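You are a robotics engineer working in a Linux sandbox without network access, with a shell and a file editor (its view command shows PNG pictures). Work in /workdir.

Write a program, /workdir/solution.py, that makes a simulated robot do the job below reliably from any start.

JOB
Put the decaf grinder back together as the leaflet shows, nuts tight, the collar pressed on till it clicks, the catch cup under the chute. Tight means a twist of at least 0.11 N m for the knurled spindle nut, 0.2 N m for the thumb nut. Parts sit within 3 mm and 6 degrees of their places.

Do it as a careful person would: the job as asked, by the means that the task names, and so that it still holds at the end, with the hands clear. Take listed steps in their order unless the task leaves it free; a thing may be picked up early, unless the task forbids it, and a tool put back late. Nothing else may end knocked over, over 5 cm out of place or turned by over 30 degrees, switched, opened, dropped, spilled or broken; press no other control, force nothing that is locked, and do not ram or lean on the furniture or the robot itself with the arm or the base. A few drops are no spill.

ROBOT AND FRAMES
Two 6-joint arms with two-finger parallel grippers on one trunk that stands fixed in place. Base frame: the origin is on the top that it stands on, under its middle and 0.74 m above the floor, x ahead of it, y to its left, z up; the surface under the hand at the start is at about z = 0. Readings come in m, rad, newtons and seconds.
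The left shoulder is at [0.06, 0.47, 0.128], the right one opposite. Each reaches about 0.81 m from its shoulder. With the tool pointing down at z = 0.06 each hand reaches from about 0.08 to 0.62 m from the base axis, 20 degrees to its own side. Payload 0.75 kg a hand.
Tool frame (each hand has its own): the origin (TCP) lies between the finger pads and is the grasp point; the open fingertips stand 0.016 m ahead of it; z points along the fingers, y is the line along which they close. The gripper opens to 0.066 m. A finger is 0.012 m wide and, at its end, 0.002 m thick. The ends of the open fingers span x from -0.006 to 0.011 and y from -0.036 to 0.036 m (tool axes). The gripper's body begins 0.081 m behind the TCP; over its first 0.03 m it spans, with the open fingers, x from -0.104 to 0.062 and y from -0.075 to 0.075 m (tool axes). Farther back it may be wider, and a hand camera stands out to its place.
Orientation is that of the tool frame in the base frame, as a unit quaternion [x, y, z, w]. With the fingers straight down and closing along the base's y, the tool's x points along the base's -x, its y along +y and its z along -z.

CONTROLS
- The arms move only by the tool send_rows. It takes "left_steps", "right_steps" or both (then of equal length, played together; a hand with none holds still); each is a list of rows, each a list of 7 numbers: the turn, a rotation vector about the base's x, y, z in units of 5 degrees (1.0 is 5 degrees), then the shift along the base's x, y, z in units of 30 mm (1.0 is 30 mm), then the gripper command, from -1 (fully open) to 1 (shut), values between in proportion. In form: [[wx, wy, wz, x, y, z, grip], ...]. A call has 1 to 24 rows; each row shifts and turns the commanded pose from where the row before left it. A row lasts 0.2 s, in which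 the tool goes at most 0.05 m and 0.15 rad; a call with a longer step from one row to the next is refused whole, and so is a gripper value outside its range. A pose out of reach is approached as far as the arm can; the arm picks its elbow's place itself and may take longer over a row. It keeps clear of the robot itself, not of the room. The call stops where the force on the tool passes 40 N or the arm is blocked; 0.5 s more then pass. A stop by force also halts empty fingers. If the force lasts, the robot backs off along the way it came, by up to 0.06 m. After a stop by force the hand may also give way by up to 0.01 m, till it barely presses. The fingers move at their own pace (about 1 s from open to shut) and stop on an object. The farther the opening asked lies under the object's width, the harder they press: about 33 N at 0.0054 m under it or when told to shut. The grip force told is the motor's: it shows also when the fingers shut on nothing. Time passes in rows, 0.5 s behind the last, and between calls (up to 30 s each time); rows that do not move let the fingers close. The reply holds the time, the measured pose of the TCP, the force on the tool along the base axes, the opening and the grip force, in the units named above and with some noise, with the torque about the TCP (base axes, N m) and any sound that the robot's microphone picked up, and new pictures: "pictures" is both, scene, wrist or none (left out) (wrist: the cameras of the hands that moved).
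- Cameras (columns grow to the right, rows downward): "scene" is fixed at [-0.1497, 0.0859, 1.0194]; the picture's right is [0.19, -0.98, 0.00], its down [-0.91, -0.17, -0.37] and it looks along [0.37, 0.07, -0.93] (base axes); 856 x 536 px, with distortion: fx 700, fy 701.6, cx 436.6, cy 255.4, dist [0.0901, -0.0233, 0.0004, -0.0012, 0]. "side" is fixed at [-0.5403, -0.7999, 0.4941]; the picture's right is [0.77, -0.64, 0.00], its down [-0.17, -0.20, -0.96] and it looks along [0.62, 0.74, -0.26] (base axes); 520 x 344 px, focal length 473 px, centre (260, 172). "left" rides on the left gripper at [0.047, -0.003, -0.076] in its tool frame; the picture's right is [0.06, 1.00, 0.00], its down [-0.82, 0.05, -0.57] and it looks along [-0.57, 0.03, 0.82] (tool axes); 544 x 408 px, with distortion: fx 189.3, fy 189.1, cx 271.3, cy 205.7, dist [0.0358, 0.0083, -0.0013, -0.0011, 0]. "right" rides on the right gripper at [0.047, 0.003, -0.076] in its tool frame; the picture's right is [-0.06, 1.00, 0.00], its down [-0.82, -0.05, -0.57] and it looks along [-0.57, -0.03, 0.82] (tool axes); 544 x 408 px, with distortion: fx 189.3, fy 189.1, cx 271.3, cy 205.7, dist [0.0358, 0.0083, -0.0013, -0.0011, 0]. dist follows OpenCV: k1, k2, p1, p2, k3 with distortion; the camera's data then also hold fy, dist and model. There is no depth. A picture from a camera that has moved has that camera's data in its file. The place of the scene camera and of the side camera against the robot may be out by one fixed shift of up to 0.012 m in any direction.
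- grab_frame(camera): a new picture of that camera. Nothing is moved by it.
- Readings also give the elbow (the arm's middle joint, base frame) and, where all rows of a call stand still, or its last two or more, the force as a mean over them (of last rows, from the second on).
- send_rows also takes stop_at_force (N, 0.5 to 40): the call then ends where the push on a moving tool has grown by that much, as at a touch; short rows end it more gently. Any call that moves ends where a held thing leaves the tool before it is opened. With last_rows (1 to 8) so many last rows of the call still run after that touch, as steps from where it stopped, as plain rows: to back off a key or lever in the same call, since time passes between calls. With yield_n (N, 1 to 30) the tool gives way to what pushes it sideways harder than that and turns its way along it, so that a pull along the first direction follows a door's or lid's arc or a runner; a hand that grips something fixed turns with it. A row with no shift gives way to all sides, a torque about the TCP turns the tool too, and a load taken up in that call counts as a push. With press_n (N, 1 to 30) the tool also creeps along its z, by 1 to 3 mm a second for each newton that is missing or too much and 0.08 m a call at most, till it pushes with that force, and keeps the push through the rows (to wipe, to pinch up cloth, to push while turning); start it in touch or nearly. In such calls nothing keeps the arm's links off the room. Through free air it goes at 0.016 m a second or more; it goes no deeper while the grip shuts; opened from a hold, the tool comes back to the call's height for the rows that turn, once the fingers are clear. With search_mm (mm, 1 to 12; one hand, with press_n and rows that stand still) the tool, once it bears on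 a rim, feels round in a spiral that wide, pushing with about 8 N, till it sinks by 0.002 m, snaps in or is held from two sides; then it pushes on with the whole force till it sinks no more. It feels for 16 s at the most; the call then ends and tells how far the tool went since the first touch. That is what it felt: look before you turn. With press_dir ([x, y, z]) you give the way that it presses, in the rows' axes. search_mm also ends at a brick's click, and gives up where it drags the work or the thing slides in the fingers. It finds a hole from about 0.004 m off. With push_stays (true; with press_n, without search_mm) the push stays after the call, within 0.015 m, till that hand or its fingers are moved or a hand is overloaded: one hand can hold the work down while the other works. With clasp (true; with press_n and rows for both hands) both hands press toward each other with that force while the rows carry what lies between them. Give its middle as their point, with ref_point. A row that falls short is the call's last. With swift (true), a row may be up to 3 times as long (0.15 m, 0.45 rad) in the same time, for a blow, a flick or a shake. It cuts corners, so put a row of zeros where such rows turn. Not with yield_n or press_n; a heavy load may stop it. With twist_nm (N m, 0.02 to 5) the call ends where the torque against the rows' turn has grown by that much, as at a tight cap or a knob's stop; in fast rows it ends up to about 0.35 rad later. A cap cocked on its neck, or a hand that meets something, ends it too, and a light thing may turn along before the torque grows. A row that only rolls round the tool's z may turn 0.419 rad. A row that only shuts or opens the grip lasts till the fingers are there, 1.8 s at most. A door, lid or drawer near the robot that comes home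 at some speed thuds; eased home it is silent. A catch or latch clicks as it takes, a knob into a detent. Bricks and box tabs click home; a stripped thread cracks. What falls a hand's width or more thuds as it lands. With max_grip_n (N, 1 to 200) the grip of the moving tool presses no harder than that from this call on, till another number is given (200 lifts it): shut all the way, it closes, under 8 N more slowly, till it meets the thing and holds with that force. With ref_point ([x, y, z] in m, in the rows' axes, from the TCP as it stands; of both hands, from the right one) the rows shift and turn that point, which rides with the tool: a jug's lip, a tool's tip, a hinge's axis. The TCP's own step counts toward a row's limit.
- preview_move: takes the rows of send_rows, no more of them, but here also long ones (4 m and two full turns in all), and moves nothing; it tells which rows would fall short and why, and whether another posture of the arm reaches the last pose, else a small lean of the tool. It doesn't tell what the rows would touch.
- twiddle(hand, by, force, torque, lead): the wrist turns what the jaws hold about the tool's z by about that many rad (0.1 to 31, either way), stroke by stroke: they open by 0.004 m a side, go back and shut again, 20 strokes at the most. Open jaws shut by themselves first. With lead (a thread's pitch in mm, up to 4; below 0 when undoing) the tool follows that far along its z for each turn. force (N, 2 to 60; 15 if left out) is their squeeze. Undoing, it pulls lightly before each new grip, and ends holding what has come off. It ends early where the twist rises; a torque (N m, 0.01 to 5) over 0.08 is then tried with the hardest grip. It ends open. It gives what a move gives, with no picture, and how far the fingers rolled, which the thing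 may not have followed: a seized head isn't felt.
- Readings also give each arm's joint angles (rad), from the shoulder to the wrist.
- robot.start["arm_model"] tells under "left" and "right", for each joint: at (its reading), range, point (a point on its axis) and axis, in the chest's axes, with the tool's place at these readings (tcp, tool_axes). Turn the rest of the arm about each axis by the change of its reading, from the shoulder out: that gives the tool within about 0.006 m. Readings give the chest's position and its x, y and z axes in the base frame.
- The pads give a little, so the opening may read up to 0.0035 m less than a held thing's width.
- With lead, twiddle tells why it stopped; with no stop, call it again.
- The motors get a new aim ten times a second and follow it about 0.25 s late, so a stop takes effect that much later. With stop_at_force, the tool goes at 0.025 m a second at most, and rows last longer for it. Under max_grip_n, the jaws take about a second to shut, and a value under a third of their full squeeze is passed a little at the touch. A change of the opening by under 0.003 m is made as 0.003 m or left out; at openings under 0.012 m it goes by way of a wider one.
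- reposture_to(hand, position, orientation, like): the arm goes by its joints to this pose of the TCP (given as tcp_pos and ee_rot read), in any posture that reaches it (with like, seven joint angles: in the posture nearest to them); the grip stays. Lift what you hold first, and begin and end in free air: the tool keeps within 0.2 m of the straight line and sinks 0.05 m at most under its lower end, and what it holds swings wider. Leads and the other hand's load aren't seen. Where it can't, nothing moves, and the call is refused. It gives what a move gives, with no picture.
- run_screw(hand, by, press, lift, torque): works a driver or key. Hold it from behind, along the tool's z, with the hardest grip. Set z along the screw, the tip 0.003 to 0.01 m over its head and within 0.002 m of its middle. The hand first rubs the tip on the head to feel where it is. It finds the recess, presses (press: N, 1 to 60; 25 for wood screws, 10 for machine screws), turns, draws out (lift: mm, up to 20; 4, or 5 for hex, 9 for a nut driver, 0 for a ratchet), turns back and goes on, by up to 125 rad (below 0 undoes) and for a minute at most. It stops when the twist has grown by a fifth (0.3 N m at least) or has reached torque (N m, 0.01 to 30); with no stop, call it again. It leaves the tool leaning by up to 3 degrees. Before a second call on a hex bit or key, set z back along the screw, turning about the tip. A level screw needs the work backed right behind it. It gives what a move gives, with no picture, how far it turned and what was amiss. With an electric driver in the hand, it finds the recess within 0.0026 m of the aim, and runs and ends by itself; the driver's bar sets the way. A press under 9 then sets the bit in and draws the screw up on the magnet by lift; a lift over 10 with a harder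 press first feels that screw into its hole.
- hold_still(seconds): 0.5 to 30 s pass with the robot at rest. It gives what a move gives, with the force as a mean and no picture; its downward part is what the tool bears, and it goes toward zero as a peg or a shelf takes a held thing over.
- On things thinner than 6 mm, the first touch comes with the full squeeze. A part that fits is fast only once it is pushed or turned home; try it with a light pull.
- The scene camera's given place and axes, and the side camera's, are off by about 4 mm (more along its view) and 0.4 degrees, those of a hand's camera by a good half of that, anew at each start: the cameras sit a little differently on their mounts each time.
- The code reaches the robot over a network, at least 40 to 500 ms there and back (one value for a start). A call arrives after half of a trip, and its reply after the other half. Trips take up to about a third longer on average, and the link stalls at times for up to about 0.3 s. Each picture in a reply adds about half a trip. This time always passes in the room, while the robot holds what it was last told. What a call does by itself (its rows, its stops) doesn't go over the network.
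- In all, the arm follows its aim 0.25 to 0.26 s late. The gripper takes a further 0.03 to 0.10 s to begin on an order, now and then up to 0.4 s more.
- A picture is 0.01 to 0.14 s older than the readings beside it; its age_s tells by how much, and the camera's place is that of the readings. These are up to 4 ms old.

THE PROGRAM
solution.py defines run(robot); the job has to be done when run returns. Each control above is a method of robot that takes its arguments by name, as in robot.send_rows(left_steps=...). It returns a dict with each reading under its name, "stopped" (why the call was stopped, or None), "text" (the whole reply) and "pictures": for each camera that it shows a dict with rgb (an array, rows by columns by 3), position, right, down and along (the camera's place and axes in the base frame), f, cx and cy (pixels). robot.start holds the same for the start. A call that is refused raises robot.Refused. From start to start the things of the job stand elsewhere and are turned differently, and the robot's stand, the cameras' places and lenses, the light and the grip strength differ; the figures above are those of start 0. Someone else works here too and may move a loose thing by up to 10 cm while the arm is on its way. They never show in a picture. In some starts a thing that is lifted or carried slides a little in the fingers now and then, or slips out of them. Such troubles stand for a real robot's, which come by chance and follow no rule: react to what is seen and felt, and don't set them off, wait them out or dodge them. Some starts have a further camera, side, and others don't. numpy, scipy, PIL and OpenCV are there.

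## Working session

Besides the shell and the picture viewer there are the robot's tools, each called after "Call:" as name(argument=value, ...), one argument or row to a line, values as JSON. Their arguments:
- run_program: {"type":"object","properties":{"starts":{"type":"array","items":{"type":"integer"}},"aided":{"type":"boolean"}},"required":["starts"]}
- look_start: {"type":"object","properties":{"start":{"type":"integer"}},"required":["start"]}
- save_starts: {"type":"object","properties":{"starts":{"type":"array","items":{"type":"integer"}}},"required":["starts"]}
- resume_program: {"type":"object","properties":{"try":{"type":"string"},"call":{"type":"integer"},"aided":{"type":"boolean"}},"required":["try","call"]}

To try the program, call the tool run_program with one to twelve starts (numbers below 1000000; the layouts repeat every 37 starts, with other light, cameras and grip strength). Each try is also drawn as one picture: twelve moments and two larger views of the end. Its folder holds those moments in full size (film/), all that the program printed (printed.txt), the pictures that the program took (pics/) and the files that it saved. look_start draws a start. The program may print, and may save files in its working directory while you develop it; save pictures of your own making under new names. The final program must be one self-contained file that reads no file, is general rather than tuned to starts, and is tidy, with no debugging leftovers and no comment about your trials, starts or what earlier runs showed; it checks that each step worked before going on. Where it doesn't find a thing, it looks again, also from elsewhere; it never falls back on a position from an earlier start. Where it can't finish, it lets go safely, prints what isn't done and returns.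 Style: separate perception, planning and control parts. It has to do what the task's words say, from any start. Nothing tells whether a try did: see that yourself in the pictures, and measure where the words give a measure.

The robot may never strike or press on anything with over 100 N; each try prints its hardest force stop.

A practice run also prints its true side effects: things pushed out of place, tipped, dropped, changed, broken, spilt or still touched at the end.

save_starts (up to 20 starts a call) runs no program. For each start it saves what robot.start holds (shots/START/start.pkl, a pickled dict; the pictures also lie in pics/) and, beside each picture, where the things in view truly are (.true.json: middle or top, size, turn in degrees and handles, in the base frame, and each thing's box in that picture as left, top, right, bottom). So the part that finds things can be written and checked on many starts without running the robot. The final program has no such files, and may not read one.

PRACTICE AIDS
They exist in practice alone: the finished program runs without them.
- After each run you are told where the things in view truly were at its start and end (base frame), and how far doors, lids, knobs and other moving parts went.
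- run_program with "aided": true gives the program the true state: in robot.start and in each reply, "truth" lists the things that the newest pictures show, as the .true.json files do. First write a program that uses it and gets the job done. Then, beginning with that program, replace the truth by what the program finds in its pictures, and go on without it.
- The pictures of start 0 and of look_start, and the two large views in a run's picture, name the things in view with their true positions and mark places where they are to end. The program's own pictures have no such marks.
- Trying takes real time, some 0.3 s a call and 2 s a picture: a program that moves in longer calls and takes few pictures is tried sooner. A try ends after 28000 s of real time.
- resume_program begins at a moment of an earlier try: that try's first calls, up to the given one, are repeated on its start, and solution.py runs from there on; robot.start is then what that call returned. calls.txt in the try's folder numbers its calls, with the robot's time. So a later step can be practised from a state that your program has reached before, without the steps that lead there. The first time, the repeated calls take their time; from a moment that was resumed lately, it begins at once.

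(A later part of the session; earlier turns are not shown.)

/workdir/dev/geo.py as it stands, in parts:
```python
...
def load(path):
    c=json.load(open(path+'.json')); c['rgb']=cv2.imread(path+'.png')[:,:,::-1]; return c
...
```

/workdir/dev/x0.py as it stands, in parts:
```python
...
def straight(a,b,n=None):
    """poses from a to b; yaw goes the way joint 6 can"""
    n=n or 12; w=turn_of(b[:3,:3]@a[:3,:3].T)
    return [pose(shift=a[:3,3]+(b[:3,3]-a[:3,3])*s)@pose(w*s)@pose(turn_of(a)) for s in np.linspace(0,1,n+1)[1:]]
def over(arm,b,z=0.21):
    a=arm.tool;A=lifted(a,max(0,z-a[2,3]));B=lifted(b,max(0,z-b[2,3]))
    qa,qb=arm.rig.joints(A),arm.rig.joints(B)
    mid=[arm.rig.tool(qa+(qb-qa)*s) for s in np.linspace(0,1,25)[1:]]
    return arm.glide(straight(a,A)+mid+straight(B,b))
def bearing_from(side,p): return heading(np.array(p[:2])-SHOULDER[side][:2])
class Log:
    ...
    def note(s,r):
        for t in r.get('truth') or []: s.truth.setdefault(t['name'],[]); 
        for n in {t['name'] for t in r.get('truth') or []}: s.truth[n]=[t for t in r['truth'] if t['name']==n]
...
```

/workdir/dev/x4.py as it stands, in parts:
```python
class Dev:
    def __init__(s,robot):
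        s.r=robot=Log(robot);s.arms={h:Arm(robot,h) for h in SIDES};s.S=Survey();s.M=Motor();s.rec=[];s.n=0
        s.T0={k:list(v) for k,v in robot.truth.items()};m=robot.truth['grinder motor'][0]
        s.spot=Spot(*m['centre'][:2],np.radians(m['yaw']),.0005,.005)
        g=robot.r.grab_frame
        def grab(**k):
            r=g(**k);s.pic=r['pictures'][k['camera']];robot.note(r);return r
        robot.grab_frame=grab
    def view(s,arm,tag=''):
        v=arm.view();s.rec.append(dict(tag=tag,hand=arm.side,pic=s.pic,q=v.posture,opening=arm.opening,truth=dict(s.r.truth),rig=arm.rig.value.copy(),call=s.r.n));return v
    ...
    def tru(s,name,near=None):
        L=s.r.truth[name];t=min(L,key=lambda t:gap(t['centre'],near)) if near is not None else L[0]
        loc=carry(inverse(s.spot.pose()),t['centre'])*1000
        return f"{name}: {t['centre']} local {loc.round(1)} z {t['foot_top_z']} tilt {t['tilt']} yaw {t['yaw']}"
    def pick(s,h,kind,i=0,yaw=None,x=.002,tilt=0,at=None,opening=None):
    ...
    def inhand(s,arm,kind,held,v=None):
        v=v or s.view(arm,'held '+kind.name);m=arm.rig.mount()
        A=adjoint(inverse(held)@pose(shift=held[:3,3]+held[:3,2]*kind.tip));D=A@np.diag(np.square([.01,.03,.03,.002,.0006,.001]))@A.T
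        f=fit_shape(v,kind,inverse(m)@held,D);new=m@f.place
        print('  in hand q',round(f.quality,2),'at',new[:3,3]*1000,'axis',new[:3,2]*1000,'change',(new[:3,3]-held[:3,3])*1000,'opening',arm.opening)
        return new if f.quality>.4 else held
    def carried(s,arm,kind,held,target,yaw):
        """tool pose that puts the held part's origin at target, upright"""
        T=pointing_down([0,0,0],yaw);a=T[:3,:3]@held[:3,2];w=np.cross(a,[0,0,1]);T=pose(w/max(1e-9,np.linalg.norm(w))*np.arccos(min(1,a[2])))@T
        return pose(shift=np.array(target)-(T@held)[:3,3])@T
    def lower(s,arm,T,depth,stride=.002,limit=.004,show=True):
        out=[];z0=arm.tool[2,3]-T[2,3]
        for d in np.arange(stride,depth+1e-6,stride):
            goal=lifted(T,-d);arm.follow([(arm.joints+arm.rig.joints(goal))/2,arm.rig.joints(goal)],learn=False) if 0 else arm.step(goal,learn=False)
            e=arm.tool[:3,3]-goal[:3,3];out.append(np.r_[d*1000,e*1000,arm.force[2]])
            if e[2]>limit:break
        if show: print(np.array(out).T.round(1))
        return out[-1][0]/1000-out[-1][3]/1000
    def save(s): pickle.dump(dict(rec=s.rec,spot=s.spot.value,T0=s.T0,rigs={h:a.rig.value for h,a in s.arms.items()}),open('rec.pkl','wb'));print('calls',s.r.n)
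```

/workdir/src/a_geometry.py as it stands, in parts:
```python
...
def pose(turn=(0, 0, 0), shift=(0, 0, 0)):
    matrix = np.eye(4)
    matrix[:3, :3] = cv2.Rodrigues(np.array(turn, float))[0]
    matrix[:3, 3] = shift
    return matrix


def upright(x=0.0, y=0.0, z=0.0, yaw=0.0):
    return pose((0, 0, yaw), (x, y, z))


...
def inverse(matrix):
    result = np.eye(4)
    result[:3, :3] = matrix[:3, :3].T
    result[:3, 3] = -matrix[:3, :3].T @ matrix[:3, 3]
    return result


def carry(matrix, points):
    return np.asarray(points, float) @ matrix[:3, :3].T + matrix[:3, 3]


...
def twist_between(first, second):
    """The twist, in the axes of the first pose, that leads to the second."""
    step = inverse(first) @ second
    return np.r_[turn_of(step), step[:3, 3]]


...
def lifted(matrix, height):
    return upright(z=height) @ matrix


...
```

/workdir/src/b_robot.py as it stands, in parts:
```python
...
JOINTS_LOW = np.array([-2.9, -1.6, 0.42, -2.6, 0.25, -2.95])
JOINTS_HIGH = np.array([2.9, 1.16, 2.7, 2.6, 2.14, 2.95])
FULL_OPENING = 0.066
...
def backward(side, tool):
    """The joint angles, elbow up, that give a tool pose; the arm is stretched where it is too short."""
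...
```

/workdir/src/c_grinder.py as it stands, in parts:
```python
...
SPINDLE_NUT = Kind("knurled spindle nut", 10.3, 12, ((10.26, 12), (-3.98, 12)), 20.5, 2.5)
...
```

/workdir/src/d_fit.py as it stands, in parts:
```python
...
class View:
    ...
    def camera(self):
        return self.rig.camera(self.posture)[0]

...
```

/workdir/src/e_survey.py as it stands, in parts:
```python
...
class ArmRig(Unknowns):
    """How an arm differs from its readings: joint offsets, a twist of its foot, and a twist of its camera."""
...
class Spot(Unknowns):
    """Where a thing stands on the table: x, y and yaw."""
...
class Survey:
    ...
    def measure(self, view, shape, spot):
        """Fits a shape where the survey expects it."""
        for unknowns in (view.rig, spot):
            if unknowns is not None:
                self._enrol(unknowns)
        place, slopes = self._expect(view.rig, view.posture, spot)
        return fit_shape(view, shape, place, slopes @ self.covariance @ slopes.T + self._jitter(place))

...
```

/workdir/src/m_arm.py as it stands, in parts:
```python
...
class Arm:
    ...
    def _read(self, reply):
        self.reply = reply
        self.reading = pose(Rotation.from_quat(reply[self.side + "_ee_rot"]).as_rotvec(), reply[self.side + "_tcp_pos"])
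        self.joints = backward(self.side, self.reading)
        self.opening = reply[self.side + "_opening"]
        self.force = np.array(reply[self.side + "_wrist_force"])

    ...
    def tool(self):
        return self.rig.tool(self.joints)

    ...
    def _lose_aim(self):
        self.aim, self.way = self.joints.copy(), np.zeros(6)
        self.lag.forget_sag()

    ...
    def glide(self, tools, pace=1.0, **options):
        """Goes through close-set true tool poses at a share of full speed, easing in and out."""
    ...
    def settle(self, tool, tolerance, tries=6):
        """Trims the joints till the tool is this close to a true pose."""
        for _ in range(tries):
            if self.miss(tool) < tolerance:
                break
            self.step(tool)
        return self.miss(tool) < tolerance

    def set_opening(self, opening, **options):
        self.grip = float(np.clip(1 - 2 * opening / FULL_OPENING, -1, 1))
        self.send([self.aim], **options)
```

```bash
cd /workdir; cat src/e_survey.py src/m_arm.py
```

```text
# ======================================================================================================================
# Perception: where the hands, cameras and things truly are
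# ======================================================================================================================

class Unknowns:
    """Some numbers that the survey estimates, with a first guess and its standard deviations."""

    def __init__(self, guess, spread):
        self.guess, self.spread = np.array(guess, float), np.array(spread, float)
        self.value = self.guess.copy()


class ArmRig(Unknowns):
    """How an arm differs from its readings: joint offsets, a twist of its foot, and a twist of its camera."""

    def __init__(self, side):
        super().__init__(np.zeros(18), [0.015, 0.012, 0.015, 0.04, 0.04, 0.04, 0.006, 0.006, 0.001, 0.005, 0.005, 0.005,
                                        0.004, 0.004, 0.004, 0.0025, 0.0025, 0.0025])
        self.side = side

    def _foot(self):
        return pose(shift=SHOULDER[self.side]) @ twisted(self.value[6:12]) @ pose(shift=-SHOULDER[self.side])

    def mount(self):
        return camera_mount(self.side) @ twisted(self.value[12:])

    def tool(self, joints):
        """The true tool pose at these readings."""
        return self._foot() @ forward(self.side, joints + self.value[:6])

    def joints(self, tool):
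        """The readings at which the tool truly has this pose."""
        return backward(self.side, inverse(self._foot()) @ tool) - self.value[:6]

    def camera(self, joints):
        """The true camera pose, and the twist in its own axes that each unknown gives it."""
        tool, twists = joint_twists(self.side, joints + self.value[:6])
        mount = self.mount()
        from_foot = adjoint(inverse(tool @ mount) @ pose(shift=SHOULDER[self.side]))
        return self._foot() @ tool @ mount, np.c_[adjoint(inverse(mount)) @ twists, from_foot, np.eye(6)]


class FixedRig(Unknowns):
    """How a fixed camera differs from its given pose."""

    def __init__(self):
        super().__init__(np.zeros(6), [0.008] * 3 + [0.008] * 3)

    def camera(self, given):
        return given @ twisted(self.value), np.eye(6)


class Spot(Unknowns):
    """Where a thing stands on the table: x, y and yaw."""

    def __init__(self, x, y, yaw=0.0, spread=0.012, yaw_spread=0.06):
        super().__init__([x, y, yaw], [spread, spread, yaw_spread])

    def pose(self):
        return upright(*self.value[:2], yaw=self.value[2])

    def slopes(self):
        slopes = np.zeros((6, 3))
        slopes[3:5, :2], slopes[2, 2] = self.pose()[:2, :2].T, 1.0
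        return slopes


class Survey:
    """Robust least squares over everything that the cameras have measured."""
    JITTER = np.diag(np.square([0.0012] * 3 + [0.0002, 0.0002, 0.0004]))

    def __init__(self):
        self.sightings = []
        self.columns, self.covariance = {}, np.zeros((0, 0))

    def _enrol(self, unknowns):
        if unknowns not in self.columns:
            start = len(self.covariance)
            self.columns[unknowns] = slice(start, start + len(unknowns.value))
            self.covariance = np.pad(self.covariance, (0, len(unknowns.value)))
            self.covariance[start:, start:] = np.diag(unknowns.spread ** 2)

    def _expect(self, rig, posture, spot):
        """The pose of a spot (or, for None, of the tool) in a camera's frame, and its slopes to all unknowns."""
        slopes = np.zeros((6, len(self.covariance)))
        if spot is None:
            place, camera_slopes = inverse(rig.mount()), np.eye(6, 18, 12)
        else:
            camera, camera_slopes = rig.camera(posture)
            place = inverse(camera) @ spot.pose()
            slopes[:, self.columns[spot]] = spot.slopes()
        slopes[:, self.columns[rig]] = -adjoint(inverse(place)) @ camera_slopes
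        return place, slopes

    def _jitter(self, place):
        into_shape = adjoint(inverse(place))
        return into_shape @ self.JITTER @ into_shape.T

    def measure(self, view, shape, spot):
        """Fits a shape where the survey expects it."""
        for unknowns in (view.rig, spot):
            if unknowns is not None:
                self._enrol(unknowns)
        place, slopes = self._expect(view.rig, view.posture, spot)
        return fit_shape(view, shape, place, slopes @ self.covariance @ slopes.T + self._jitter(place))

    def add(self, view, spot, fit):
        kept = np.linalg.inv(np.eye(6) + fit.information @ self._jitter(fit.place))
        information, pull = kept @ fit.information, kept @ fit.pull
        seen = np.linalg.solve(information + np.eye(6), pull)
        self.sightings.append((view.rig, view.posture, spot, fit.place, information, seen))
        self.solve()

    def solve(self):
        used = {unknowns for sighting in self.sightings for unknowns in (sighting[0], sighting[2])}
        self.columns, self.covariance = {}, np.zeros((0, 0))
        for unknowns in [item for sighting in self.sightings for item in (sighting[0], sighting[2]) if item in used - {None}]:
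            self._enrol(unknowns)
        prior = 1 / np.diag(self.covariance)
        for turn in range(4):
            normal = np.diag(prior)
            pull = prior * np.concatenate([unknowns.guess - unknowns.value for unknowns in self.columns])
            for age, (rig, posture, spot, measured, information, seen) in enumerate(self.sightings[::-1]):
                place, slopes = self._expect(rig, posture, spot)
                miss = seen - twist_between(measured, place)
                weight = 1.0 if age == turn == 0 else 1 / (1 + miss @ information @ miss / 25)
                normal += weight * slopes.T @ information @ slopes
                pull += weight * slopes.T @ information @ miss
            self.covariance = np.linalg.inv(normal)
            step = self.covariance @ pull
            for unknowns, columns in self.columns.items():
                unknowns.value += step[columns]


# ======================================================================================================================
# Control: one arm
# ======================================================================================================================

class Lag:
    """Kalman filters, one to a joint, for how far an aim must lead the joint: a sag, plus play in the way it turns."""
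    SAG = np.array([0.0, -0.002, -0.008, 0.0, 0.0, 0.0])
    PLAY = np.array([0.002, 0.014, 0.006, 0.0025, 0.003, 0.0025])
    SCATTER = 0.002

    def __init__(self):
        self.state = np.c_[self.SAG, self.PLAY]
        self.doubt = np.array([np.diag([0.01, 0.3 * play]) ** 2 for play in self.PLAY])

    def lead(self, way):
        return self.state[:, 0] + way * self.state[:, 1]

    def forget_sag(self):
        self.state[:, 0] = self.SAG
        self.doubt[:, 0, 0] += 0.01 ** 2

    def learn(self, lead, way, known, travel):
        self.doubt[:, 0, 0] += (0.0007 + min(0.02 * travel, 0.006)) ** 2
        self.doubt[:, 1, 1] += (self.PLAY * min(0.01 + 0.2 * travel, 0.1)) ** 2
        for joint in np.flatnonzero(known):
            row = np.array([1.0, way[joint]])
            gain = self.doubt[joint] @ row / (row @ self.doubt[joint] @ row + self.SCATTER ** 2)
            self.state[joint] += gain * (lead[joint] - row @ self.state[joint])
            self.doubt[joint] -= np.outer(gain, row @ self.doubt[joint])
        self.state[:, 1] = np.clip(self.state[:, 1], 0.3 * self.PLAY, 2.5 * self.PLAY)


class Arm:
    """Moves one arm to true poses. Its joints stick, so each command leads its joint in the way that it is to turn."""
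    ROW_SHIFT, ROW_TURN = 0.04, 0.125
    LEVERS = np.array([0.04, 0.04, 0.02, 1.0, 1.0, 0.5])
    WORTH_TURNING_BACK = np.array([0.0, 0.003, 0.003, 0.0, 0.0, 0.0])

    def __init__(self, robot, side):
        self.robot, self.side, self.rig = robot, side, ArmRig(side)
        self._read(robot.start)
        self.aim = self.joints.copy()
        self.grip = -1.0
        self.lag = Lag()
        self.way = np.zeros(6)
        self.camera_offset = self.reading[:3, 3] - self._tool_in(robot.start["pictures"][side])[:3, 3]

    def _read(self, reply):
        self.reply = reply
        self.reading = pose(Rotation.from_quat(reply[self.side + "_ee_rot"]).as_rotvec(), reply[self.side + "_tcp_pos"])
        self.joints = backward(self.side, self.reading)
        self.opening = reply[self.side + "_opening"]
        self.force = np.array(reply[self.side + "_wrist_force"])

    def _tool_in(self, picture):
        return given_pose(picture) @ inverse(camera_mount(self.side))

    @property
    def tool(self):
        return self.rig.tool(self.joints)

    def view(self):
        picture = self.robot.grab_frame(camera=self.side)["pictures"][self.side]
        self.joints = backward(self.side, pose(shift=self.camera_offset) @ self._tool_in(picture))
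        view = View(picture, self.rig, self.joints)
        view.screens = [(FINGER_SOLID, inverse(self.rig.mount()) @ frame) for frame in finger_poses(self.opening)]
        return view

    def _rows(self, aims):
        rows, last = [], forward(self.side, self.aim)
        for aim in aims:
            now = forward(self.side, aim)
            turn, shift = turn_of(now[:3, :3] @ last[:3, :3].T), now[:3, 3] - last[:3, 3]
            count = 1 + int(max(np.linalg.norm(turn) / 0.148, np.linalg.norm(shift) / 0.049))
            rows += [[*map(float, np.r_[turn / np.radians(5), shift / 0.03] / count), float(self.grip)]] * count
            last = now
        return rows

    def send(self, aims, **options):
        """Sends joint aims, one to a row. Returns why the robot stopped short, if it did."""
        rows = self._rows(aims)
        for first in range(0, len(rows), 24):
            self._read(self.robot.send_rows(**{self.side + "_steps": rows[first:first + 24]}, pictures="none", **options))
            if self.reply["stopped"]:
                self._lose_aim()
                return self.reply["stopped"]
        self.aim = np.array(aims[-1])
        return None

    def _lose_aim(self):
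        self.aim, self.way = self.joints.copy(), np.zeros(6)
        self.lag.forget_sag()

    def follow(self, course, learn=True, **options):
        """Goes through joint readings, one to a row. With learn, the arm must end in free air."""
        start, rest, run = self.joints, self.joints, np.zeros(6)
        aims, aim = [], self.aim
        for joints in course:
            turning = np.abs(joints - rest) > np.where((joints - rest) * self.way < 0, 8e-4, 0)
            way = np.where(turning, np.sign(joints - rest), self.way)
            if not aims and (way != self.way).any():
                aims.append(np.where(way != self.way, rest + self.lag.lead(way), aim))
            run = np.where(way == self.way, run, 0) + np.abs(joints - rest) * turning
            self.way, rest = way, np.where(turning, joints, rest)
            aim = np.where(turning, joints + self.lag.lead(way), aim)
            aims.append(aim)
        stopped = self.send(aims, **options)
        if learn and not stopped:
            self.lag.learn(self.aim - self.joints, self.way, run > 8e-4, np.abs(self.joints - start).max())
        return stopped

    def glide(self, tools, pace=1.0, **options):
        """Goes through close-set true tool poses at a share of full speed, easing in and out."""
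        tools = [self.tool, *tools]
        steps = np.array([twist_between(*pair) for pair in zip(tools, tools[1:])])
        lengths = np.maximum(np.linalg.norm(steps[:, :3], axis=1) / self.ROW_TURN, np.linalg.norm(steps[:, 3:], axis=1) / self.ROW_SHIFT)
        marks = np.r_[0, np.cumsum(lengths / pace + 1e-9)]
        stations = [marks[-1]]
        while (stride := min(1, 0.12 + 0.8 * (marks[-1] - stations[-1]), 0.4 + 0.4 * stations[-1])) < stations[-1]:
            stations.append(stations[-1] - stride)
        joints = np.array([self.joints, *[self.rig.joints(tool) for tool in tools[1:]]])
        return self.follow(np.array([np.interp(stations[::-1], marks, column) for column in joints.T]).T, **options)

    def miss(self, tool):
        return np.linalg.norm(twist_between(self.tool, tool) * self.LEVERS)

    def step(self, tool, rows=2, **options):
        """A short move to a true pose. The sticky joints turn back only where the others cannot make up for them."""
        twists = joint_twists(self.side, self.joints + self.rig.value[:6])[1] * self.LEVERS[:, None]
        miss = twist_between(self.tool, tool) * self.LEVERS
        change = self.rig.joints(tool) - self.joints
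        free = (change * self.way >= 0) | (np.abs(change) > self.WORTH_TURNING_BACK)
        if not free.all():
            change = np.where(free, change, 0)
            change[free] += np.linalg.lstsq(twists[:, free], miss - twists @ change, rcond=None)[0]
        return self.follow([self.joints + change * share for share in np.linspace(0, 1, rows + 1)[1:]], **options)

    def settle(self, tool, tolerance, tries=6):
        """Trims the joints till the tool is this close to a true pose."""
        for _ in range(tries):
            if self.miss(tool) < tolerance:
                break
            self.step(tool)
        return self.miss(tool) < tolerance

    def set_opening(self, opening, **options):
        self.grip = float(np.clip(1 - 2 * opening / FULL_OPENING, -1, 1))
        self.send([self.aim], **options)
```

```bash
cd /workdir; cat dev/mk.sh dev/lib.py dev/x0.py dev/x4.py dev/x5.py dev/show.py
```

```text
#!/bin/bash
# mk.sh [dev files...] : builds solution.py
cd /workdir; cat src/[a-y]_*.py > solution.py; for f in "$@"; do cat $f >> solution.py; done; python3 -m py_compile solution.py && rm -rf __pycache__
"""dev: loads the source parts into one namespace + helpers"""
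import glob,pickle,json,time,sys
sys.path.insert(0,'/workdir/dev')
for f in sorted(glob.glob('/workdir/src/[a-y]_*.py')): exec(compile(open(f).read(),f,'exec'))
from mont import mont
from geo import bright,zoom,things
np.set_printoptions(precision=2,suppress=True,linewidth=200)
BYNAME={k.name:k for k in KINDS}
def given(c):
    T=np.eye(4);R=np.array([c['right'],c['down'],c['along']],float).T;u,_,v=np.linalg.svd(R);T[:3,:3]=u@v;T[:3,3]=c['position'];return T
def oldview(r,rig):
    h=r['hand'];T=given(r['pic'])@inverse(camera_mount(h));T[:3,3]=r['read'][h+'_tcp_pos']
    v=View(r['pic'],rig,backward(h,T));v.opening=r['read'][h+'_opening'];v.rgb=r['pic']['rgb'];return v
def screen(v): v.screens=[(FINGER_SOLID,inverse(v.rig.mount())@f) for f in finger_poses(v.opening)]
def dots(v,items,k=2,g=0.6):
    im=cv2.resize(bright(v.rgb,g),None,fx=k,fy=k,interpolation=cv2.INTER_CUBIC)
    for it in items:
        px=it if isinstance(it,np.ndarray) else Outline(v,*it).pixels
        for u in px: cv2.circle(im,tuple(np.round(((u+.5)*k-.5)*8).astype(int)),7,(0,255,0),-1,cv2.LINE_AA,3)
    return im

# ---- dev scaffolding
import pickle,time
np.set_printoptions(precision=2,suppress=True,linewidth=200)
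def straight(a,b,n=None):
    """poses from a to b; yaw goes the way joint 6 can"""
    n=n or 12; w=turn_of(b[:3,:3]@a[:3,:3].T)
    return [pose(shift=a[:3,3]+(b[:3,3]-a[:3,3])*s)@pose(w*s)@pose(turn_of(a)) for s in np.linspace(0,1,n+1)[1:]]
def over(arm,b,z=0.21):
    a=arm.tool;A=lifted(a,max(0,z-a[2,3]));B=lifted(b,max(0,z-b[2,3]))
    qa,qb=arm.rig.joints(A),arm.rig.joints(B)
    mid=[arm.rig.tool(qa+(qb-qa)*s) for s in np.linspace(0,1,25)[1:]]
    return arm.glide(straight(a,A)+mid+straight(B,b))
def bearing_from(side,p): return heading(np.array(p[:2])-SHOULDER[side][:2])
class Log:
    def __init__(s,robot):
        s.r=robot;s.start=robot.start;s.Refused=robot.Refused;s.truth={};s.n=0;s.note(robot.start);s.verbose=False
    def note(s,r):
        for t in r.get('truth') or []: s.truth.setdefault(t['name'],[]); 
        for n in {t['name'] for t in r.get('truth') or []}: s.truth[n]=[t for t in r['truth'] if t['name']==n]
    def __getattr__(s,k):
        def f(**kw):
            r=getattr(s.r,k)(**kw);s.n+=1;s.note(r);return r
        return f
class Dev:
    def __init__(s,robot):
        s.r=robot=Log(robot);s.arms={h:Arm(robot,h) for h in SIDES};s.S=Survey();s.M=Motor();s.rec=[];s.n=0
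        s.T0={k:list(v) for k,v in robot.truth.items()};m=robot.truth['grinder motor'][0]
        s.spot=Spot(*m['centre'][:2],np.radians(m['yaw']),.0005,.005)
        g=robot.r.grab_frame
        def grab(**k):
            r=g(**k);s.pic=r['pictures'][k['camera']];robot.note(r);return r
        robot.grab_frame=grab
    def view(s,arm,tag=''):
        v=arm.view();s.rec.append(dict(tag=tag,hand=arm.side,pic=s.pic,q=v.posture,opening=arm.opening,truth=dict(s.r.truth),rig=arm.rig.value.copy(),call=s.r.n));return v
    def look(s,arm,shape,spot,tag='',v=None):
        v=v or s.view(arm,tag);f=s.S.measure(v,shape,spot)
        if f.quality>.5:s.S.add(v,spot,f)
        return f
    def park(s,h): over(s.arms[h],pointing_down([.27,SHOULDER[h][1]*1.1,.25]),.25)
    def calibrate(s,h):
        arm=s.arms[h];v=s.view(arm,'fingers');v.screens=[];s.look(arm,Fingers(arm.opening),None,v=v)
        c=carry(s.spot.pose(),[0,.015,0]);az=bearing_from(h,c);u=np.array([np.cos(az),np.sin(az),0]);w=np.cross([0,0,1],u);Q=[]
        far=max(0,gap(c,SHOULDER[h])-.47)
        for a,b,z,yaw,tilt in ([(.02,0,.27,0,0),(.0,.05,.21,-1.2,0),(.02,-.05,.21,1.2,0),(-.08,0,.21,0,.35),(.02,0,.2,-2,-.1),(-.06,.06,.24,-.6,-.2)] if h=='left' else [(0,0,.24,0,0),(-.05,.08,.21,-.8,0),(-.05,-.08,.21,.8,.2),(-.1,0,.2,0,-.1)]):
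            over(arm,pointing_down(c+(a-far)*u+b*w+[0,0,z],az+yaw,tilt),.2);Q.append(s.look(arm,s.M,s.spot,'motor').quality)
        print('calib',h,np.array(Q),(arm.rig.value*1000).round(0))
    def tru(s,name,near=None):
        L=s.r.truth[name];t=min(L,key=lambda t:gap(t['centre'],near)) if near is not None else L[0]
        loc=carry(inverse(s.spot.pose()),t['centre'])*1000
        return f"{name}: {t['centre']} local {loc.round(1)} z {t['foot_top_z']} tilt {t['tilt']} yaw {t['yaw']}"
    def pick(s,h,kind,i=0,yaw=None,x=.002,tilt=0,at=None,opening=None):
        arm=s.arms[h];t=at or s.T0[kind.name][i];spot=Spot(*t['centre'][:2],np.radians(t['yaw']),.002,.03)
        if yaw is None: yaw=bearing_from(h,t['centre'])
        arm.grip=1-2*min(.066,opening or kind.width+.016)/.066
        def G(up): return pointing_down([*spot.value[:2],kind.tip+up],yaw,tilt)@pose(shift=[-x,0,-FINGERTIP])
        h0=kind.height-kind.tip
        over(arm,G(h0+.04));q=[s.look(arm,kind,spot,kind.name).quality]
        arm.glide(straight(arm.tool,G(h0+.008)));arm.settle(G(h0+.008),.001);q.append(s.look(arm,kind,spot,kind.name).quality)
        arm.glide(straight(arm.tool,G(.003)),.3);arm.settle(G(.003),.0008,2);arm.step(G(0));arm.settle(G(0),.0007,3)
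        e=twist_between(G(0),arm.tool)*1000;s.view(arm,'open '+kind.name)
        arm.set_opening(0);held=inverse(arm.tool)@spot.pose()
        print('pick',kind.name,np.array(q),'spot-truth',(spot.value[:2]-t['centre'][:2])*1000,'err',e,'opening',arm.opening,arm.reply[h+'_grip_force'],'call',s.r.n)
        arm.glide(straight(arm.tool,lifted(arm.tool,.04)),.5)
        return s.inhand(arm,kind,held)
    def inhand(s,arm,kind,held,v=None):
        v=v or s.view(arm,'held '+kind.name);m=arm.rig.mount()
        A=adjoint(inverse(held)@pose(shift=held[:3,3]+held[:3,2]*kind.tip));D=A@np.diag(np.square([.01,.03,.03,.002,.0006,.001]))@A.T
        f=fit_shape(v,kind,inverse(m)@held,D);new=m@f.place
        print('  in hand q',round(f.quality,2),'at',new[:3,3]*1000,'axis',new[:3,2]*1000,'change',(new[:3,3]-held[:3,3])*1000,'opening',arm.opening)
        return new if f.quality>.4 else held
    def carried(s,arm,kind,held,target,yaw):
        """tool pose that puts the held part's origin at target, upright"""
        T=pointing_down([0,0,0],yaw);a=T[:3,:3]@held[:3,2];w=np.cross(a,[0,0,1]);T=pose(w/max(1e-9,np.linalg.norm(w))*np.arccos(min(1,a[2])))@T
        return pose(shift=np.array(target)-(T@held)[:3,3])@T
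    def lower(s,arm,T,depth,stride=.002,limit=.004,show=True):
        out=[];z0=arm.tool[2,3]-T[2,3]
        for d in np.arange(stride,depth+1e-6,stride):
            goal=lifted(T,-d);arm.follow([(arm.joints+arm.rig.joints(goal))/2,arm.rig.joints(goal)],learn=False) if 0 else arm.step(goal,learn=False)
            e=arm.tool[:3,3]-goal[:3,3];out.append(np.r_[d*1000,e*1000,arm.force[2]])
            if e[2]>limit:break
        if show: print(np.array(out).T.round(1))
        return out[-1][0]/1000-out[-1][3]/1000
    def save(s): pickle.dump(dict(rec=s.rec,spot=s.spot.value,T0=s.T0,rigs={h:a.rig.value for h,a in s.arms.items()}),open('rec.pkl','wb'));print('calls',s.r.n)
def run(robot):
    d=Dev(robot);L=d.arms['left']
    try:
        d.park('right');d.calibrate('left')
        for kind,seat,yaw in((BEARING,.100,None),(SWEEPER,.108,np.radians(85-180)),(CONE,.117,None),(BUSH,.137,-np.pi/2),(SPINDLE_NUT,.146,None)):
            held=d.pick('left',kind,yaw=yaw,x=0 if kind is SPINDLE_NUT else .002)
            tip=lambda:carry(d.spot.pose(),[0,.031,.155]);az=bearing_from('left',tip())
            over(L,d.carried(L,kind,held,tip()+[0,0,.008],az),.22);L.settle(d.carried(L,kind,held,tip()+[0,0,.004],az),.001)
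            v=d.view(L,'over '+kind.name);held=d.inhand(L,kind,held,v)
            v.screens.append((kind.solid,inverse(L.rig.mount())@held));d.M.bare_posts=d.M.bare_posts[-2:]
            f=d.look(L,d.M,d.spot,v=v);p=carry(v.camera@f.place,[0,.031,.155]);print('  motor',round(f.quality,2),(p-tip())*1000,d.tru(kind.name),'believed',carry(inverse(d.spot.pose())@L.tool@held,[0,0,kind.height/2])*1000)
            T=d.carried(L,kind,held,p+[0,0,.002],az);L.settle(T,.0005);got=d.lower(L,T,.010)
            if got>.007:
                T=lifted(T,-.010);rest=p[2]-.008-seat
                if rest>.008: L.glide(straight(L.tool,lifted(T,.004-rest)),.3,learn=False);T=lifted(T,.004-rest);rest=.004
                d.lower(L,T,rest+.006,limit=.003)
            d.view(L,'seated '+kind.name);print('  ',d.tru(kind.name),'believed foot',(L.tool@held)[2,3]*1000,'call',d.r.n)
            if kind is SPINDLE_NUT:
                for k in range(2):
                    r=d.r.twiddle(hand='left',by=20,force=20,torque=.15,lead=1.25);print(r['text']);L._read(r);L._lose_aim();L.grip=1-2*L.opening/.066
                    d.view(L,'twiddled');print('  ',d.tru(kind.name));break
            L.set_opening(kind.width+.012);L.glide(straight(L.tool,lifted(L.tool,.2-L.tool[2,3])),.5);d.view(L,'left '+kind.name);print('  ',d.tru(kind.name))
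    finally: d.save()
from lib import *
import re
run,pat=sys.argv[1:3];size=int(sys.argv[3]) if len(sys.argv)>3 else 130;px=int(sys.argv[4]) if len(sys.argv)>4 else 300
D=pickle.load(open(f'/workdir/runs/{run}/rec.pkl','rb'))['rec'];ims=[];L=[]
for i,r in enumerate(D):
    if re.search(pat,r['tag']): ims.append(zoom(bright(r['pic']['rgb'],.6),272,165 if size<400 else 204,size,px)[0]);L.append(f"{i} {r['tag']}")
cv2.imwrite('/workdir/dev/v/a.png',mont(ims,max(1,1600//px),1,L))
```

View /workdir/start0/pics/000_scene.png

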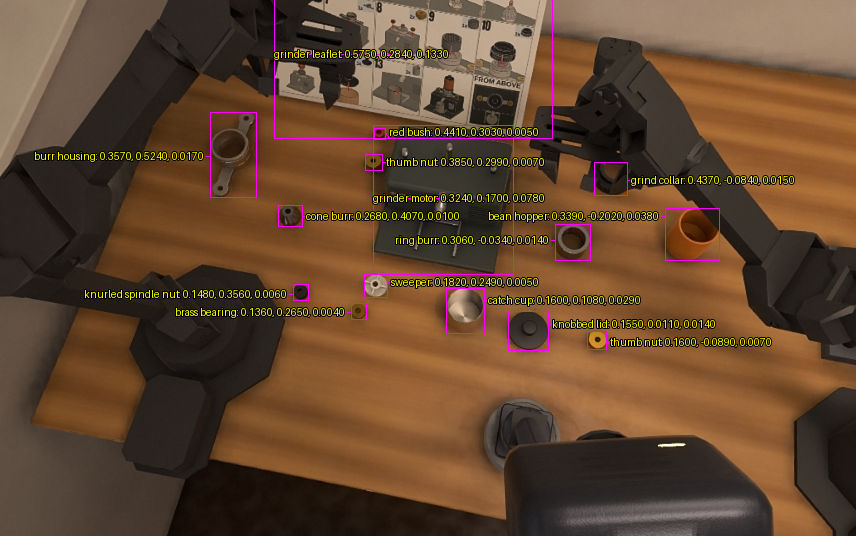

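```bash
cd /workdir; cat runs/011_start0/calls.txt | cut -c1-150 | sed -n '1,400p' | awk 'NR%1==0' | tail -70; ls runs/011_start0; cat shots/0/pics/*scene*.true.json | head -c 3500
```

```text
132 172.8 s send_rows
133 174.7 s send_rows
134 174.8 s grab_frame
135 178.7 s send_rows
136 179.9 s send_rows
137 181.2 s send_rows
138 182.4 s send_rows
139 182.5 s grab_frame
140 183.9 s send_rows
141 185.1 s send_rows
142 186.3 s send_rows
143 187.6 s send_rows
144 188.8 s send_rows
145 190.0 s send_rows
146 191.1 s send_rows
147 192.5 s send_rows
148 193.7 s send_rows
149 194.9 s send_rows
150 196.2 s send_rows
151 197.4 s send_rows
152 198.6 s send_rows
153 198.7 s grab_frame
154 199.8 s send_rows
155 201.8 s send_rows
156 202.0 s grab_frame
157 205.7 s send_rows
158 205.8 s grab_frame
159 207.5 s send_rows
160 209.0 s send_rows
161 210.2 s send_rows
162 211.4 s send_rows
163 212.4 s send_rows
164 212.6 s grab_frame
165 213.5 s send_rows
166 214.6 s send_rows
167 215.7 s send_rows
168 216.7 s send_rows
169 217.7 s send_rows
170 218.8 s send_rows
171 219.8 s send_rows
172 219.9 s grab_frame
173 221.2 s send_rows
174 223.0 s send_rows
175 223.1 s grab_frame
176 226.6 s send_rows
177 227.9 s send_rows
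178 229.1 s send_rows
179 230.3 s send_rows
180 231.3 s send_rows
181 231.4 s grab_frame
182 232.8 s send_rows
183 234.1 s send_rows
184 235.3 s send_rows
185 236.5 s send_rows
186 237.7 s send_rows
187 239.0 s send_rows
188 240.2 s send_rows
189 241.4 s send_rows
190 242.7 s send_rows
191 243.9 s send_rows
192 245.1 s send_rows
193 246.1 s send_rows
194 247.4 s send_rows
195 248.6 s send_rows
196 248.7 s grab_frame
197 250.9 s twiddle
198 251.0 s grab_frame
199 252.3 s send_rows
200 253.9 s send_rows
201 254.1 s grab_frame
calls.txt
film
film.png
pics
printed.txt
rec.pkl
solution.py
{"time_s": 0.0, "things": [{"name": "grinder motor", "centre": [0.324, 0.17, 0.078], "size": [0.19, 0.182, 0.155], "yaw": -90.0, "tilt": 0, "foot_top_z": [0.0, 0.155], "box": [373, 125, 513, 274]}, {"name": "brass bearing", "centre": [0.136, 0.265, 0.004], "size": [0.022, 0.021, 0.008], "yaw": 5.0, "tilt": 0, "foot_top_z": [0.0, 0.008], "box": [351, 303, 366, 319]}, {"name": "sweeper", "centre": [0.182, 0.249, 0.005], "size": [0.035, 0.034, 0.009], "yaw": 85.0, "tilt": 0, "foot_top_z": [0.0, 0.009], "box": [364, 274, 387, 297]}, {"name": "cone burr", "centre": [0.268, 0.407, 0.01], "size": [0.035, 0.033, 0.02], "yaw": 144.0, "tilt": 0, "foot_top_z": [0.0, 0.02], "box": [278, 205, 302, 226]}, {"name": "red bush", "centre": [0.441, 0.303, 0.005], "size": [0.018, 0.017, 0.009], "yaw": -165.0, "tilt": 0, "foot_top_z": [0.0, 0.009], "box": [374, 128, 385, 139]}, {"name": "burr housing", "centre": [0.357, 0.524, 0.017], "size": [0.157, 0.057, 0.034], "yaw": -1.0, "tilt": 0, "foot_top_z": [0.0, 0.034], "box": [210, 112, 256, 197]}, {"name": "ring burr", "centre": [0.306, -0.034, 0.014], "size": [0.049, 0.048, 0.028], "yaw": -81.0, "tilt": 0, "foot_top_z": [0.0, 0.028], "box": [555, 224, 590, 260]},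 {"name": "bean hopper", "centre": [0.339, -0.202, 0.038], "size": [0.058, 0.057, 0.075], "yaw": -71.0, "tilt": 0, "foot_top_z": [0.0, 0.075], "box": [665, 208, 719, 260]}, {"name": "knobbed lid", "centre": [0.155, 0.011, 0.014], "size": [0.058, 0.058, 0.028], "yaw": 133.0, "tilt": 0, "foot_top_z": [0.0, 0.028], "box": [508, 311, 548, 350]}, {"name": "catch cup", "centre": [0.16, 0.108, 0.029], "size": [0.052, 0.052, 0.058], "yaw": 67.0, "tilt": 0, "foot_top_z": [0.0, 0.058], "box": [446, 288, 484, 333]}, {"name": "knurled spindle nut", "centre": [0.148, 0.356, 0.006], "size": [0.021, 0.02, 0.012], "yaw": -105.0, "tilt": 0, "foot_top_z": [0.0, 0.012], "box": [293, 284, 308, 300]}, {"name": "thumb nut", "centre": [0.385, 0.299, 0.007], "size": [0.026, 0.025, 0.014], "yaw": 158.0, "tilt": 0, "foot_top_z": [0.0, 0.014], "box": [365, 154, 382, 170]}, {"name": "thumb nut", "centre": [0.16, -0.089, 0.007], "size": [0.026, 0.025, 0.014], "yaw": 51.0, "tilt": 0, "foot_top_z": [0.0, 0.014], "box": [587, 331, 606, 349]}, {"name": "grind collar", "centre": [0.437, -0.084, 0.015], "size": [0.065, 0.065, 0.03], "yaw": -80.0, "tilt": 0, "foot_top_z": [0.0, 0.03], "box": [594, 162, 627, 195]}, {"name": "grinder leaflet", "centre": [0.575, 0.284, 0.133], "size": [0.42, 0.193, 0.265], "yaw": -90.0, "tilt": 0, "foot_top_z": [0.0, 0.265], "box": [274, -27, 552, 138]}]}
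```

```bash
cd /workdir; sed -i 's/JOINTS_HIGH = np.array(\[2.9, 1.16, 2.7,/JOINTS_HIGH = np.array([2.9, 1.16, 2.85,/' src/b_robot.py
python3 - <<'E'
s=open('dev/x4.py').read()
s=s.replace("""    def __init__(s,robot):
        s.r=robot=Log(robot);""","""    def __init__(s,robot,old=None,grips=(-1,-1)):
        st=robot.start
        if old: st=robot.send_rows(left_steps=[[0]*6+[grips[0]]],right_steps=[[0]*6+[grips[1]]],pictures='both')
        s.r=robot=Log(robot);robot.start=st;robot.note(st);""")
s=s.replace("""        s.T0={k:list(v) for k,v in robot.truth.items()};m=robot.truth['grinder motor'][0]
""","""        O=old and pickle.load(open(f'/workdir/runs/{old}/rec.pkl','rb'))
        s.T0=O['T0'] if old else {k:list(v) for k,v in robot.truth.items()};m=s.T0['grinder motor'][0]
""")
s=s.replace("""        g=robot.r.grab_frame
""","""        if old:
            s.S.sightings=[]
            for h,a in s.arms.items():
                a.rig.value=O['rigs'][h].copy();a.grip=grips[h=='right']
                if a.rig.value.any(): a.rig.guess=a.rig.value.copy();a.rig.spread=a.rig.spread*.05
            s.spot=Spot(*O['spot'],.0003,.002);s.M.bare_posts=s.M.bare_posts[-2:]
        g=robot.r.grab_frame
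""")
open('dev/x4.py','w').write(s)
E
cat > dev/x7.py <<'E'
def mount(d,kind,held,local,depth,yaw=None,look=True,limit=.003,high=.23):
    L=d.arms['left'];tip=lambda:carry(d.spot.pose(),local);az=bearing_from('left',tip()) if yaw is None else yaw
    over(L,d.carried(L,kind,held,tip()+[0,0,.008],az),high);L.settle(d.carried(L,kind,held,tip()+[0,0,.004],az),.001)
    v=d.view(L,'over '+kind.name);d.inhand(L,kind,held,v)
    v.screens.append((kind.solid,inverse(L.rig.mount())@held))
    f=d.S.measure(v,d.M,d.spot);p=carry(v.camera@f.place,local) if f.quality>.5 and look else tip()
    print('  motor',round(f.quality,2),(p-tip())*1000,d.tru(kind.name,p),'believed',carry(inverse(d.spot.pose())@L.tool@held,[0,0,kind.height/2])*1000)
    T=d.carried(L,kind,held,p+[0,0,.002],az);L.settle(T,.0005);got=d.lower(L,T,depth,limit=limit)
    d.view(L,'seated '+kind.name);print('  ',d.tru(kind.name,p),'believed foot',(L.tool@held)[2,3]*1000,'call',d.r.n)
def twid(d,kind,near=None,**k):
    L=d.arms['left'];a=L.tool;r=d.r.twiddle(hand='left',**k);print(r['text'][r['text'].find('left_wrist_force'):].replace('\n','; ')[:200],'...',r['text'][-330:].replace('\n','; '));L._read(r);L._lose_aim();L.grip=1-2*L.opening/.066
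    d.view(L,'twiddled');print('  ',d.tru(kind.name,near),'moved',twist_between(a,L.tool)*1000,'call',d.r.n)
E
cat > dev/x8.py <<'E'
def run(robot):
    d=Dev(robot,'011_start0');L=d.arms['left']
    try:
        kind=SPINDLE_NUT
        held=d.pick('left',kind,x=0,tilt=-.25)
        at=np.array([.2,.3,0]);az=bearing_from('left',at)
        over(L,d.carried(L,kind,held,at+[0,0,.008],az),.1);T=d.carried(L,kind,held,at+[0,0,.004],az);L.settle(T,.001);d.lower(L,T,.012,limit=.003)
        L.set_opening(.035);L.glide(straight(L.tool,lifted(L.tool,.05)));d.view(L,'down');print(d.tru(kind.name))
        held=d.pick('left',kind,x=0,at=d.r.truth[kind.name][0])
        mount(d,kind,held,[0,.031,.155],.016)
        twid(d,kind,by=6.3,force=20,torque=.15,lead=1.25)
    finally: d.save()
E
dev/mk.sh dev/x0.py dev/x4.py dev/x7.py dev/x8.py
```

```text
(no output)
```

Call:
resume_program(
  try="011_start0",
  call=155,
  aided=true,
)

```text
start 0: the program ran to its end; ended at 326 s after 62 calls; force stops 0; side effects: gr motor is still touched; picture: runs/013_start0/film.png
truly, at the start (base frame, m): grinder motor middle [0.324, 0.17, 0.078], turned -90.0 degrees; brass bearing middle [0.136, 0.265, 0.004], turned 5.0 degrees; sweeper middle [0.182, 0.249, 0.005], turned 85.0 degrees; cone burr middle [0.268, 0.407, 0.01], turned 144.0 degrees; red bush middle [0.441, 0.303, 0.005], turned -165.0 degrees; burr housing middle [0.357, 0.524, 0.017], turned -1.0 degrees; ring burr middle [0.306, -0.034, 0.014], turned -81.0 degrees; bean hopper middle [0.339, -0.202, 0.038], turned -71.0 degrees; knobbed lid middle [0.155, 0.011, 0.014], turned 133.0 degrees; catch cup middle [0.16, 0.108, 0.029], turned 67.0 degrees; knurled spindle nut middle [0.148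, 0.356, 0.006], turned -105.0 degrees; thumb nut middle [0.385, 0.299, 0.007], turned 158.0 degrees; thumb nut middle [0.16, -0.089, 0.007], turned 51.0 degrees; grind collar middle [0.437, -0.084, 0.015], turned -80.0 degrees; grinder leaflet middle [0.575, 0.284, 0.133], turned -90.0 degrees
truly, at the end (base frame, m): grinder motor middle [0.324, 0.17, 0.078], turned -90.0 degrees; sweeper middle [0.355, 0.17, 0.112], turned 134.0 degrees; cone burr middle [0.355, 0.17, 0.127], turned 115.0 degrees; red bush middle [0.355, 0.171, 0.141], turned -120.0 degrees; burr housing middle [0.357, 0.524, 0.017], turned -1.0 degrees; ring burr middle [0.306, -0.034, 0.014], turned -81.0 degrees; bean hopper middle [0.339, -0.202, 0.038], turned -71.0 degrees; knobbed lid middle [0.155, 0.011, 0.014], turned 133.0 degrees; catch cup middle [0.16, 0.108, 0.029], turned 67.0 degrees; knurled spindle nut middle [0.312, 0.277, 0.006], turned 10.0 degrees; thumb nut middle [0.385, 0.299, 0.007], turned 158.0 degrees; thumb nut middle [0.16, -0.089, 0.007], turned 51.0 degrees; grind collar middle [0.437, -0.084, 0.015], turned -80.0 degrees; tap handle middle [0.285, -0.43, 0.07], turned 90.0 degrees; tap handle middle [0.225, -0.43, 0.07], turned 90.0 degrees; tap handle middle [0.345, -0.43, 0.07], turned 90.0 degrees
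pick knurled spindle nut [0.87 0.66] spot-truth [0.35 0.76] err [ 0.37 -0.73 -2.54  0.28 -0.35  0.21] opening 0.0197 32.9 call 7
  in hand q 0.67 at [-0.8 -0.1 16.8] axis [ 269.81   -0.93 -962.91] change [ 0.45 -0.3  -0.9 ] opening 0.0197
[[ 2.   4.   6. ]
 [-1.5 -0.8 -0.7]
 [ 0.9  0.5  0.4]
 [ 0.1  1.2  3. ]
 [-4.4 14.2 22.2]]
knurled spindle nut: [0.2, 0.3, 0.006] local [-130.2 -123.9    6. ] z [0.0, 0.012] tilt 0 yaw -104.0
pick knurled spindle nut [0.86 0.8 ] spot-truth [-0.4  -0.09] err [ 0.8   0.12  3.06  0.53  0.26 -0.23] opening 0.0197 33.1 call 29
  in hand q 0.56 at [-0.36 -0.12 17.88] axis [  19.34   -1.01 -999.81] change [ 0.38  0.04 -0.45] opening 0.0197
  in hand q 0.35 at [ 0.33 -0.   19.36] axis [ -42.     -1.62 -999.12] change [0.68 0.11 1.48] opening 0.019
  motor 0.9 [-0.09 -0.23  0.36] knurled spindle nut: [0.358, 0.168, 0.167] local [  2.   33.9 167. ] z [0.153, 0.182] tilt 43 yaw -90.0 believed [  1.01  32.08 163.67]
[[ 2.   4.   6.   8.  10. ]
 [-0.2  0.3  1.1  1.1  1.2]
 [ 0.1 -0.5 -1.3 -1.5 -1.4]
 [-1.2  0.   1.1  2.5  3.3]
 [ 6.1  8.2 13.2  6.4 18.4]]
   knurled spindle nut: [0.358, 0.167, 0.161] local [  3.   33.9 161. ] z [0.147, 0.175] tilt 42 yaw -90.0 believed foot 150.5896536618387 call 48
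left_wrist_force: [1.3, -1.1, 0.6]; left_mean force: [0.28, -0.4, -0.09]; left_wrist_torque: [-0.05, -0.04, -0.02]; left_opening: 0.0; left_grip_force: 6.5; left_joint angles: [0.775, 0.237, 0.0, 1.44 ... 01]; right_opening: 0.066; right_grip_force: 0.1; right_joint angles: [-0.255, -0.485, 0.0, 1.915, 0.023, 1.696, -0.251]; right_elbow: [-0.0241, -0.4482, 0.4209]; chest position: [-0.0001, 0.0001, 0.1279]; chest axes: [[1.0, 0.0, 0.0], [0.0, 1.0, 0.0], [0.0, 0.0, 1.0]]; fingers rolled: 2.618; strokes: 2; stopped: the grip shut on nothing
   knurled spindle nut: [0.312, 0.277, 0.006] local [-107.1  -11.9    6. ] z [0.0, 0.012] tilt 180 yaw 10.0 moved [  39.      8.07 2724.83    3.17   -1.97   -2.27] call 49
calls 49
```

```bash
cd /workdir/dev; python3 show.py 013_start0 'held|over|seated|twid|open' 130 260; cat ../runs/013_start0/calls.txt | tail -40 | tr '\n' ';'
```

```text
178 231.0 s send_rows;179 232.0 s send_rows;180 233.7 s send_rows;181 233.8 s grab_frame;182 237.1 s send_rows;183 237.2 s grab_frame;184 238.7 s send_rows;185 240.1 s send_rows;186 241.4 s send_rows;187 241.5 s grab_frame;188 243.2 s send_rows;189 244.4 s send_rows;190 245.7 s send_rows;191 246.9 s send_rows;192 247.0 s grab_frame;193 248.3 s send_rows;194 250.1 s send_rows;195 250.2 s grab_frame;196 253.8 s send_rows;197 255.0 s send_rows;198 256.2 s send_rows;199 257.2 s send_rows;200 258.5 s send_rows;201 259.7 s send_rows;202 260.9 s send_rows;203 261.0 s grab_frame;204 262.4 s send_rows;205 263.6 s send_rows;206 264.8 s send_rows;207 266.1 s send_rows;208 267.3 s send_rows;209 268.5 s send_rows;210 269.7 s send_rows;211 270.9 s send_rows;212 272.0 s send_rows;213 273.2 s send_rows;214 274.4 s send_rows;215 274.5 s grab_frame;216 325.6 s twiddle;217 325.8 s grab_frame;
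```

View /workdir/dev/v/a.png

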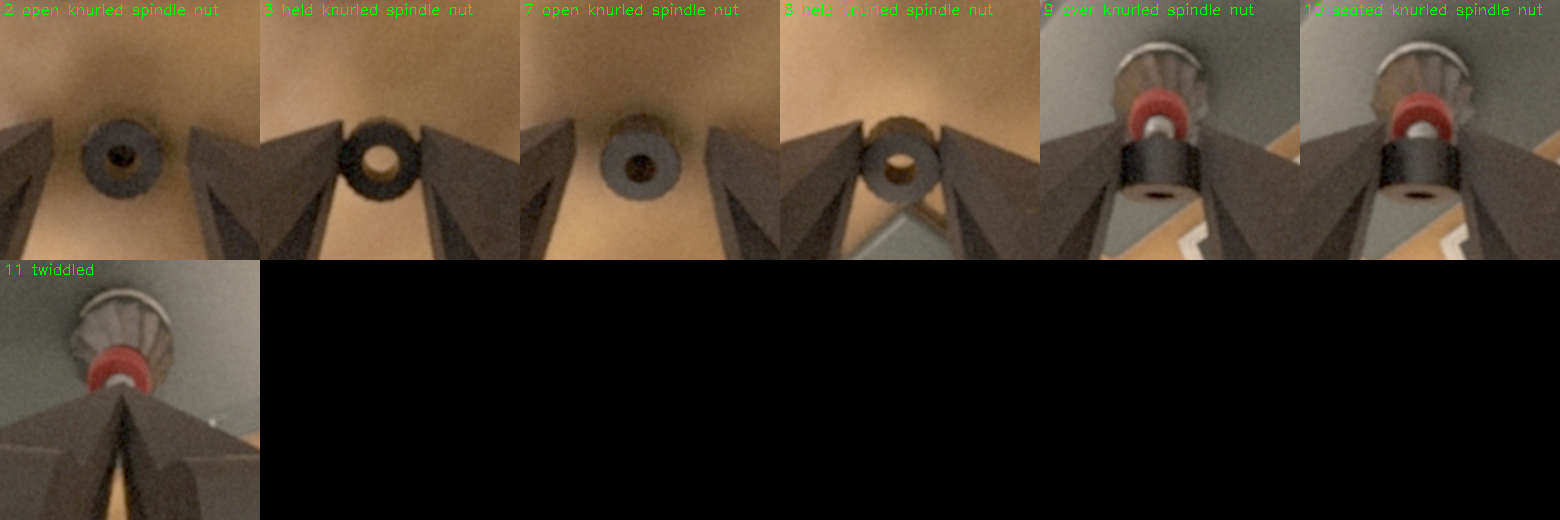

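```bash
cd /workdir; python3 - <<'E'
s=open('dev/x0.py').read()
s=s.replace("r=getattr(s.r,k)(**kw);s.n+=1;s.note(r);return r","r=getattr(s.r,k)(**kw);s.n+=1;s.note(r);s.trace.append((s.n,k,kw,{a:b for a,b in r.items() if a not in('pictures','text')}));return r")
s=s.replace("s.verbose=False","s.trace=[]")
open('dev/x0.py','w').write(s)
s=open('dev/x4.py').read()
s=s.replace("dict(rec=s.rec,","dict(rec=s.rec,trace=s.r.trace,")
open('dev/x4.py','w').write(s)
s=open('dev/x8.py').read()
s=s.replace("        twid(d,kind,by=6.3,force=20,torque=.15,lead=1.25)\n","")
open('dev/x8.py','w').write(s)
E
cat > dev/tr.py <<'E'
from lib import *
run=sys.argv[1];a,b=map(int,sys.argv[2:4]);h=sys.argv[4] if len(sys.argv)>4 else 'left'
D=pickle.load(open(f'/workdir/runs/{run}/rec.pkl','rb'));rig=ArmRig(h);rig.value=D['rigs'][h];M=inverse(upright(*D['spot'][:2],yaw=D['spot'][2]))
for n,k,kw,r in D['trace']:
    if a<=n<=b and h+'_tcp_pos' in r:
        q=backward(h,pose(Rotation.from_quat(r[h+'_ee_rot']).as_rotvec(),r[h+'_tcp_pos']));T=M@rig.tool(q)
        rows=np.array(kw.get(h+'_steps',[[0]*7]))
        print(n,k,len(rows),'cmd',rows[:,3:6].sum(0)*30,'local',T[:3,3]*1000,'axis',(T[:2,2]*1000).round(),'F',r[h+'_wrist_force'],'open',r[h+'_opening'],r['stopped'] or '')
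E
dev/mk.sh dev/x0.py dev/x4.py dev/x7.py dev/x8.py
```

```text
(no output)
```

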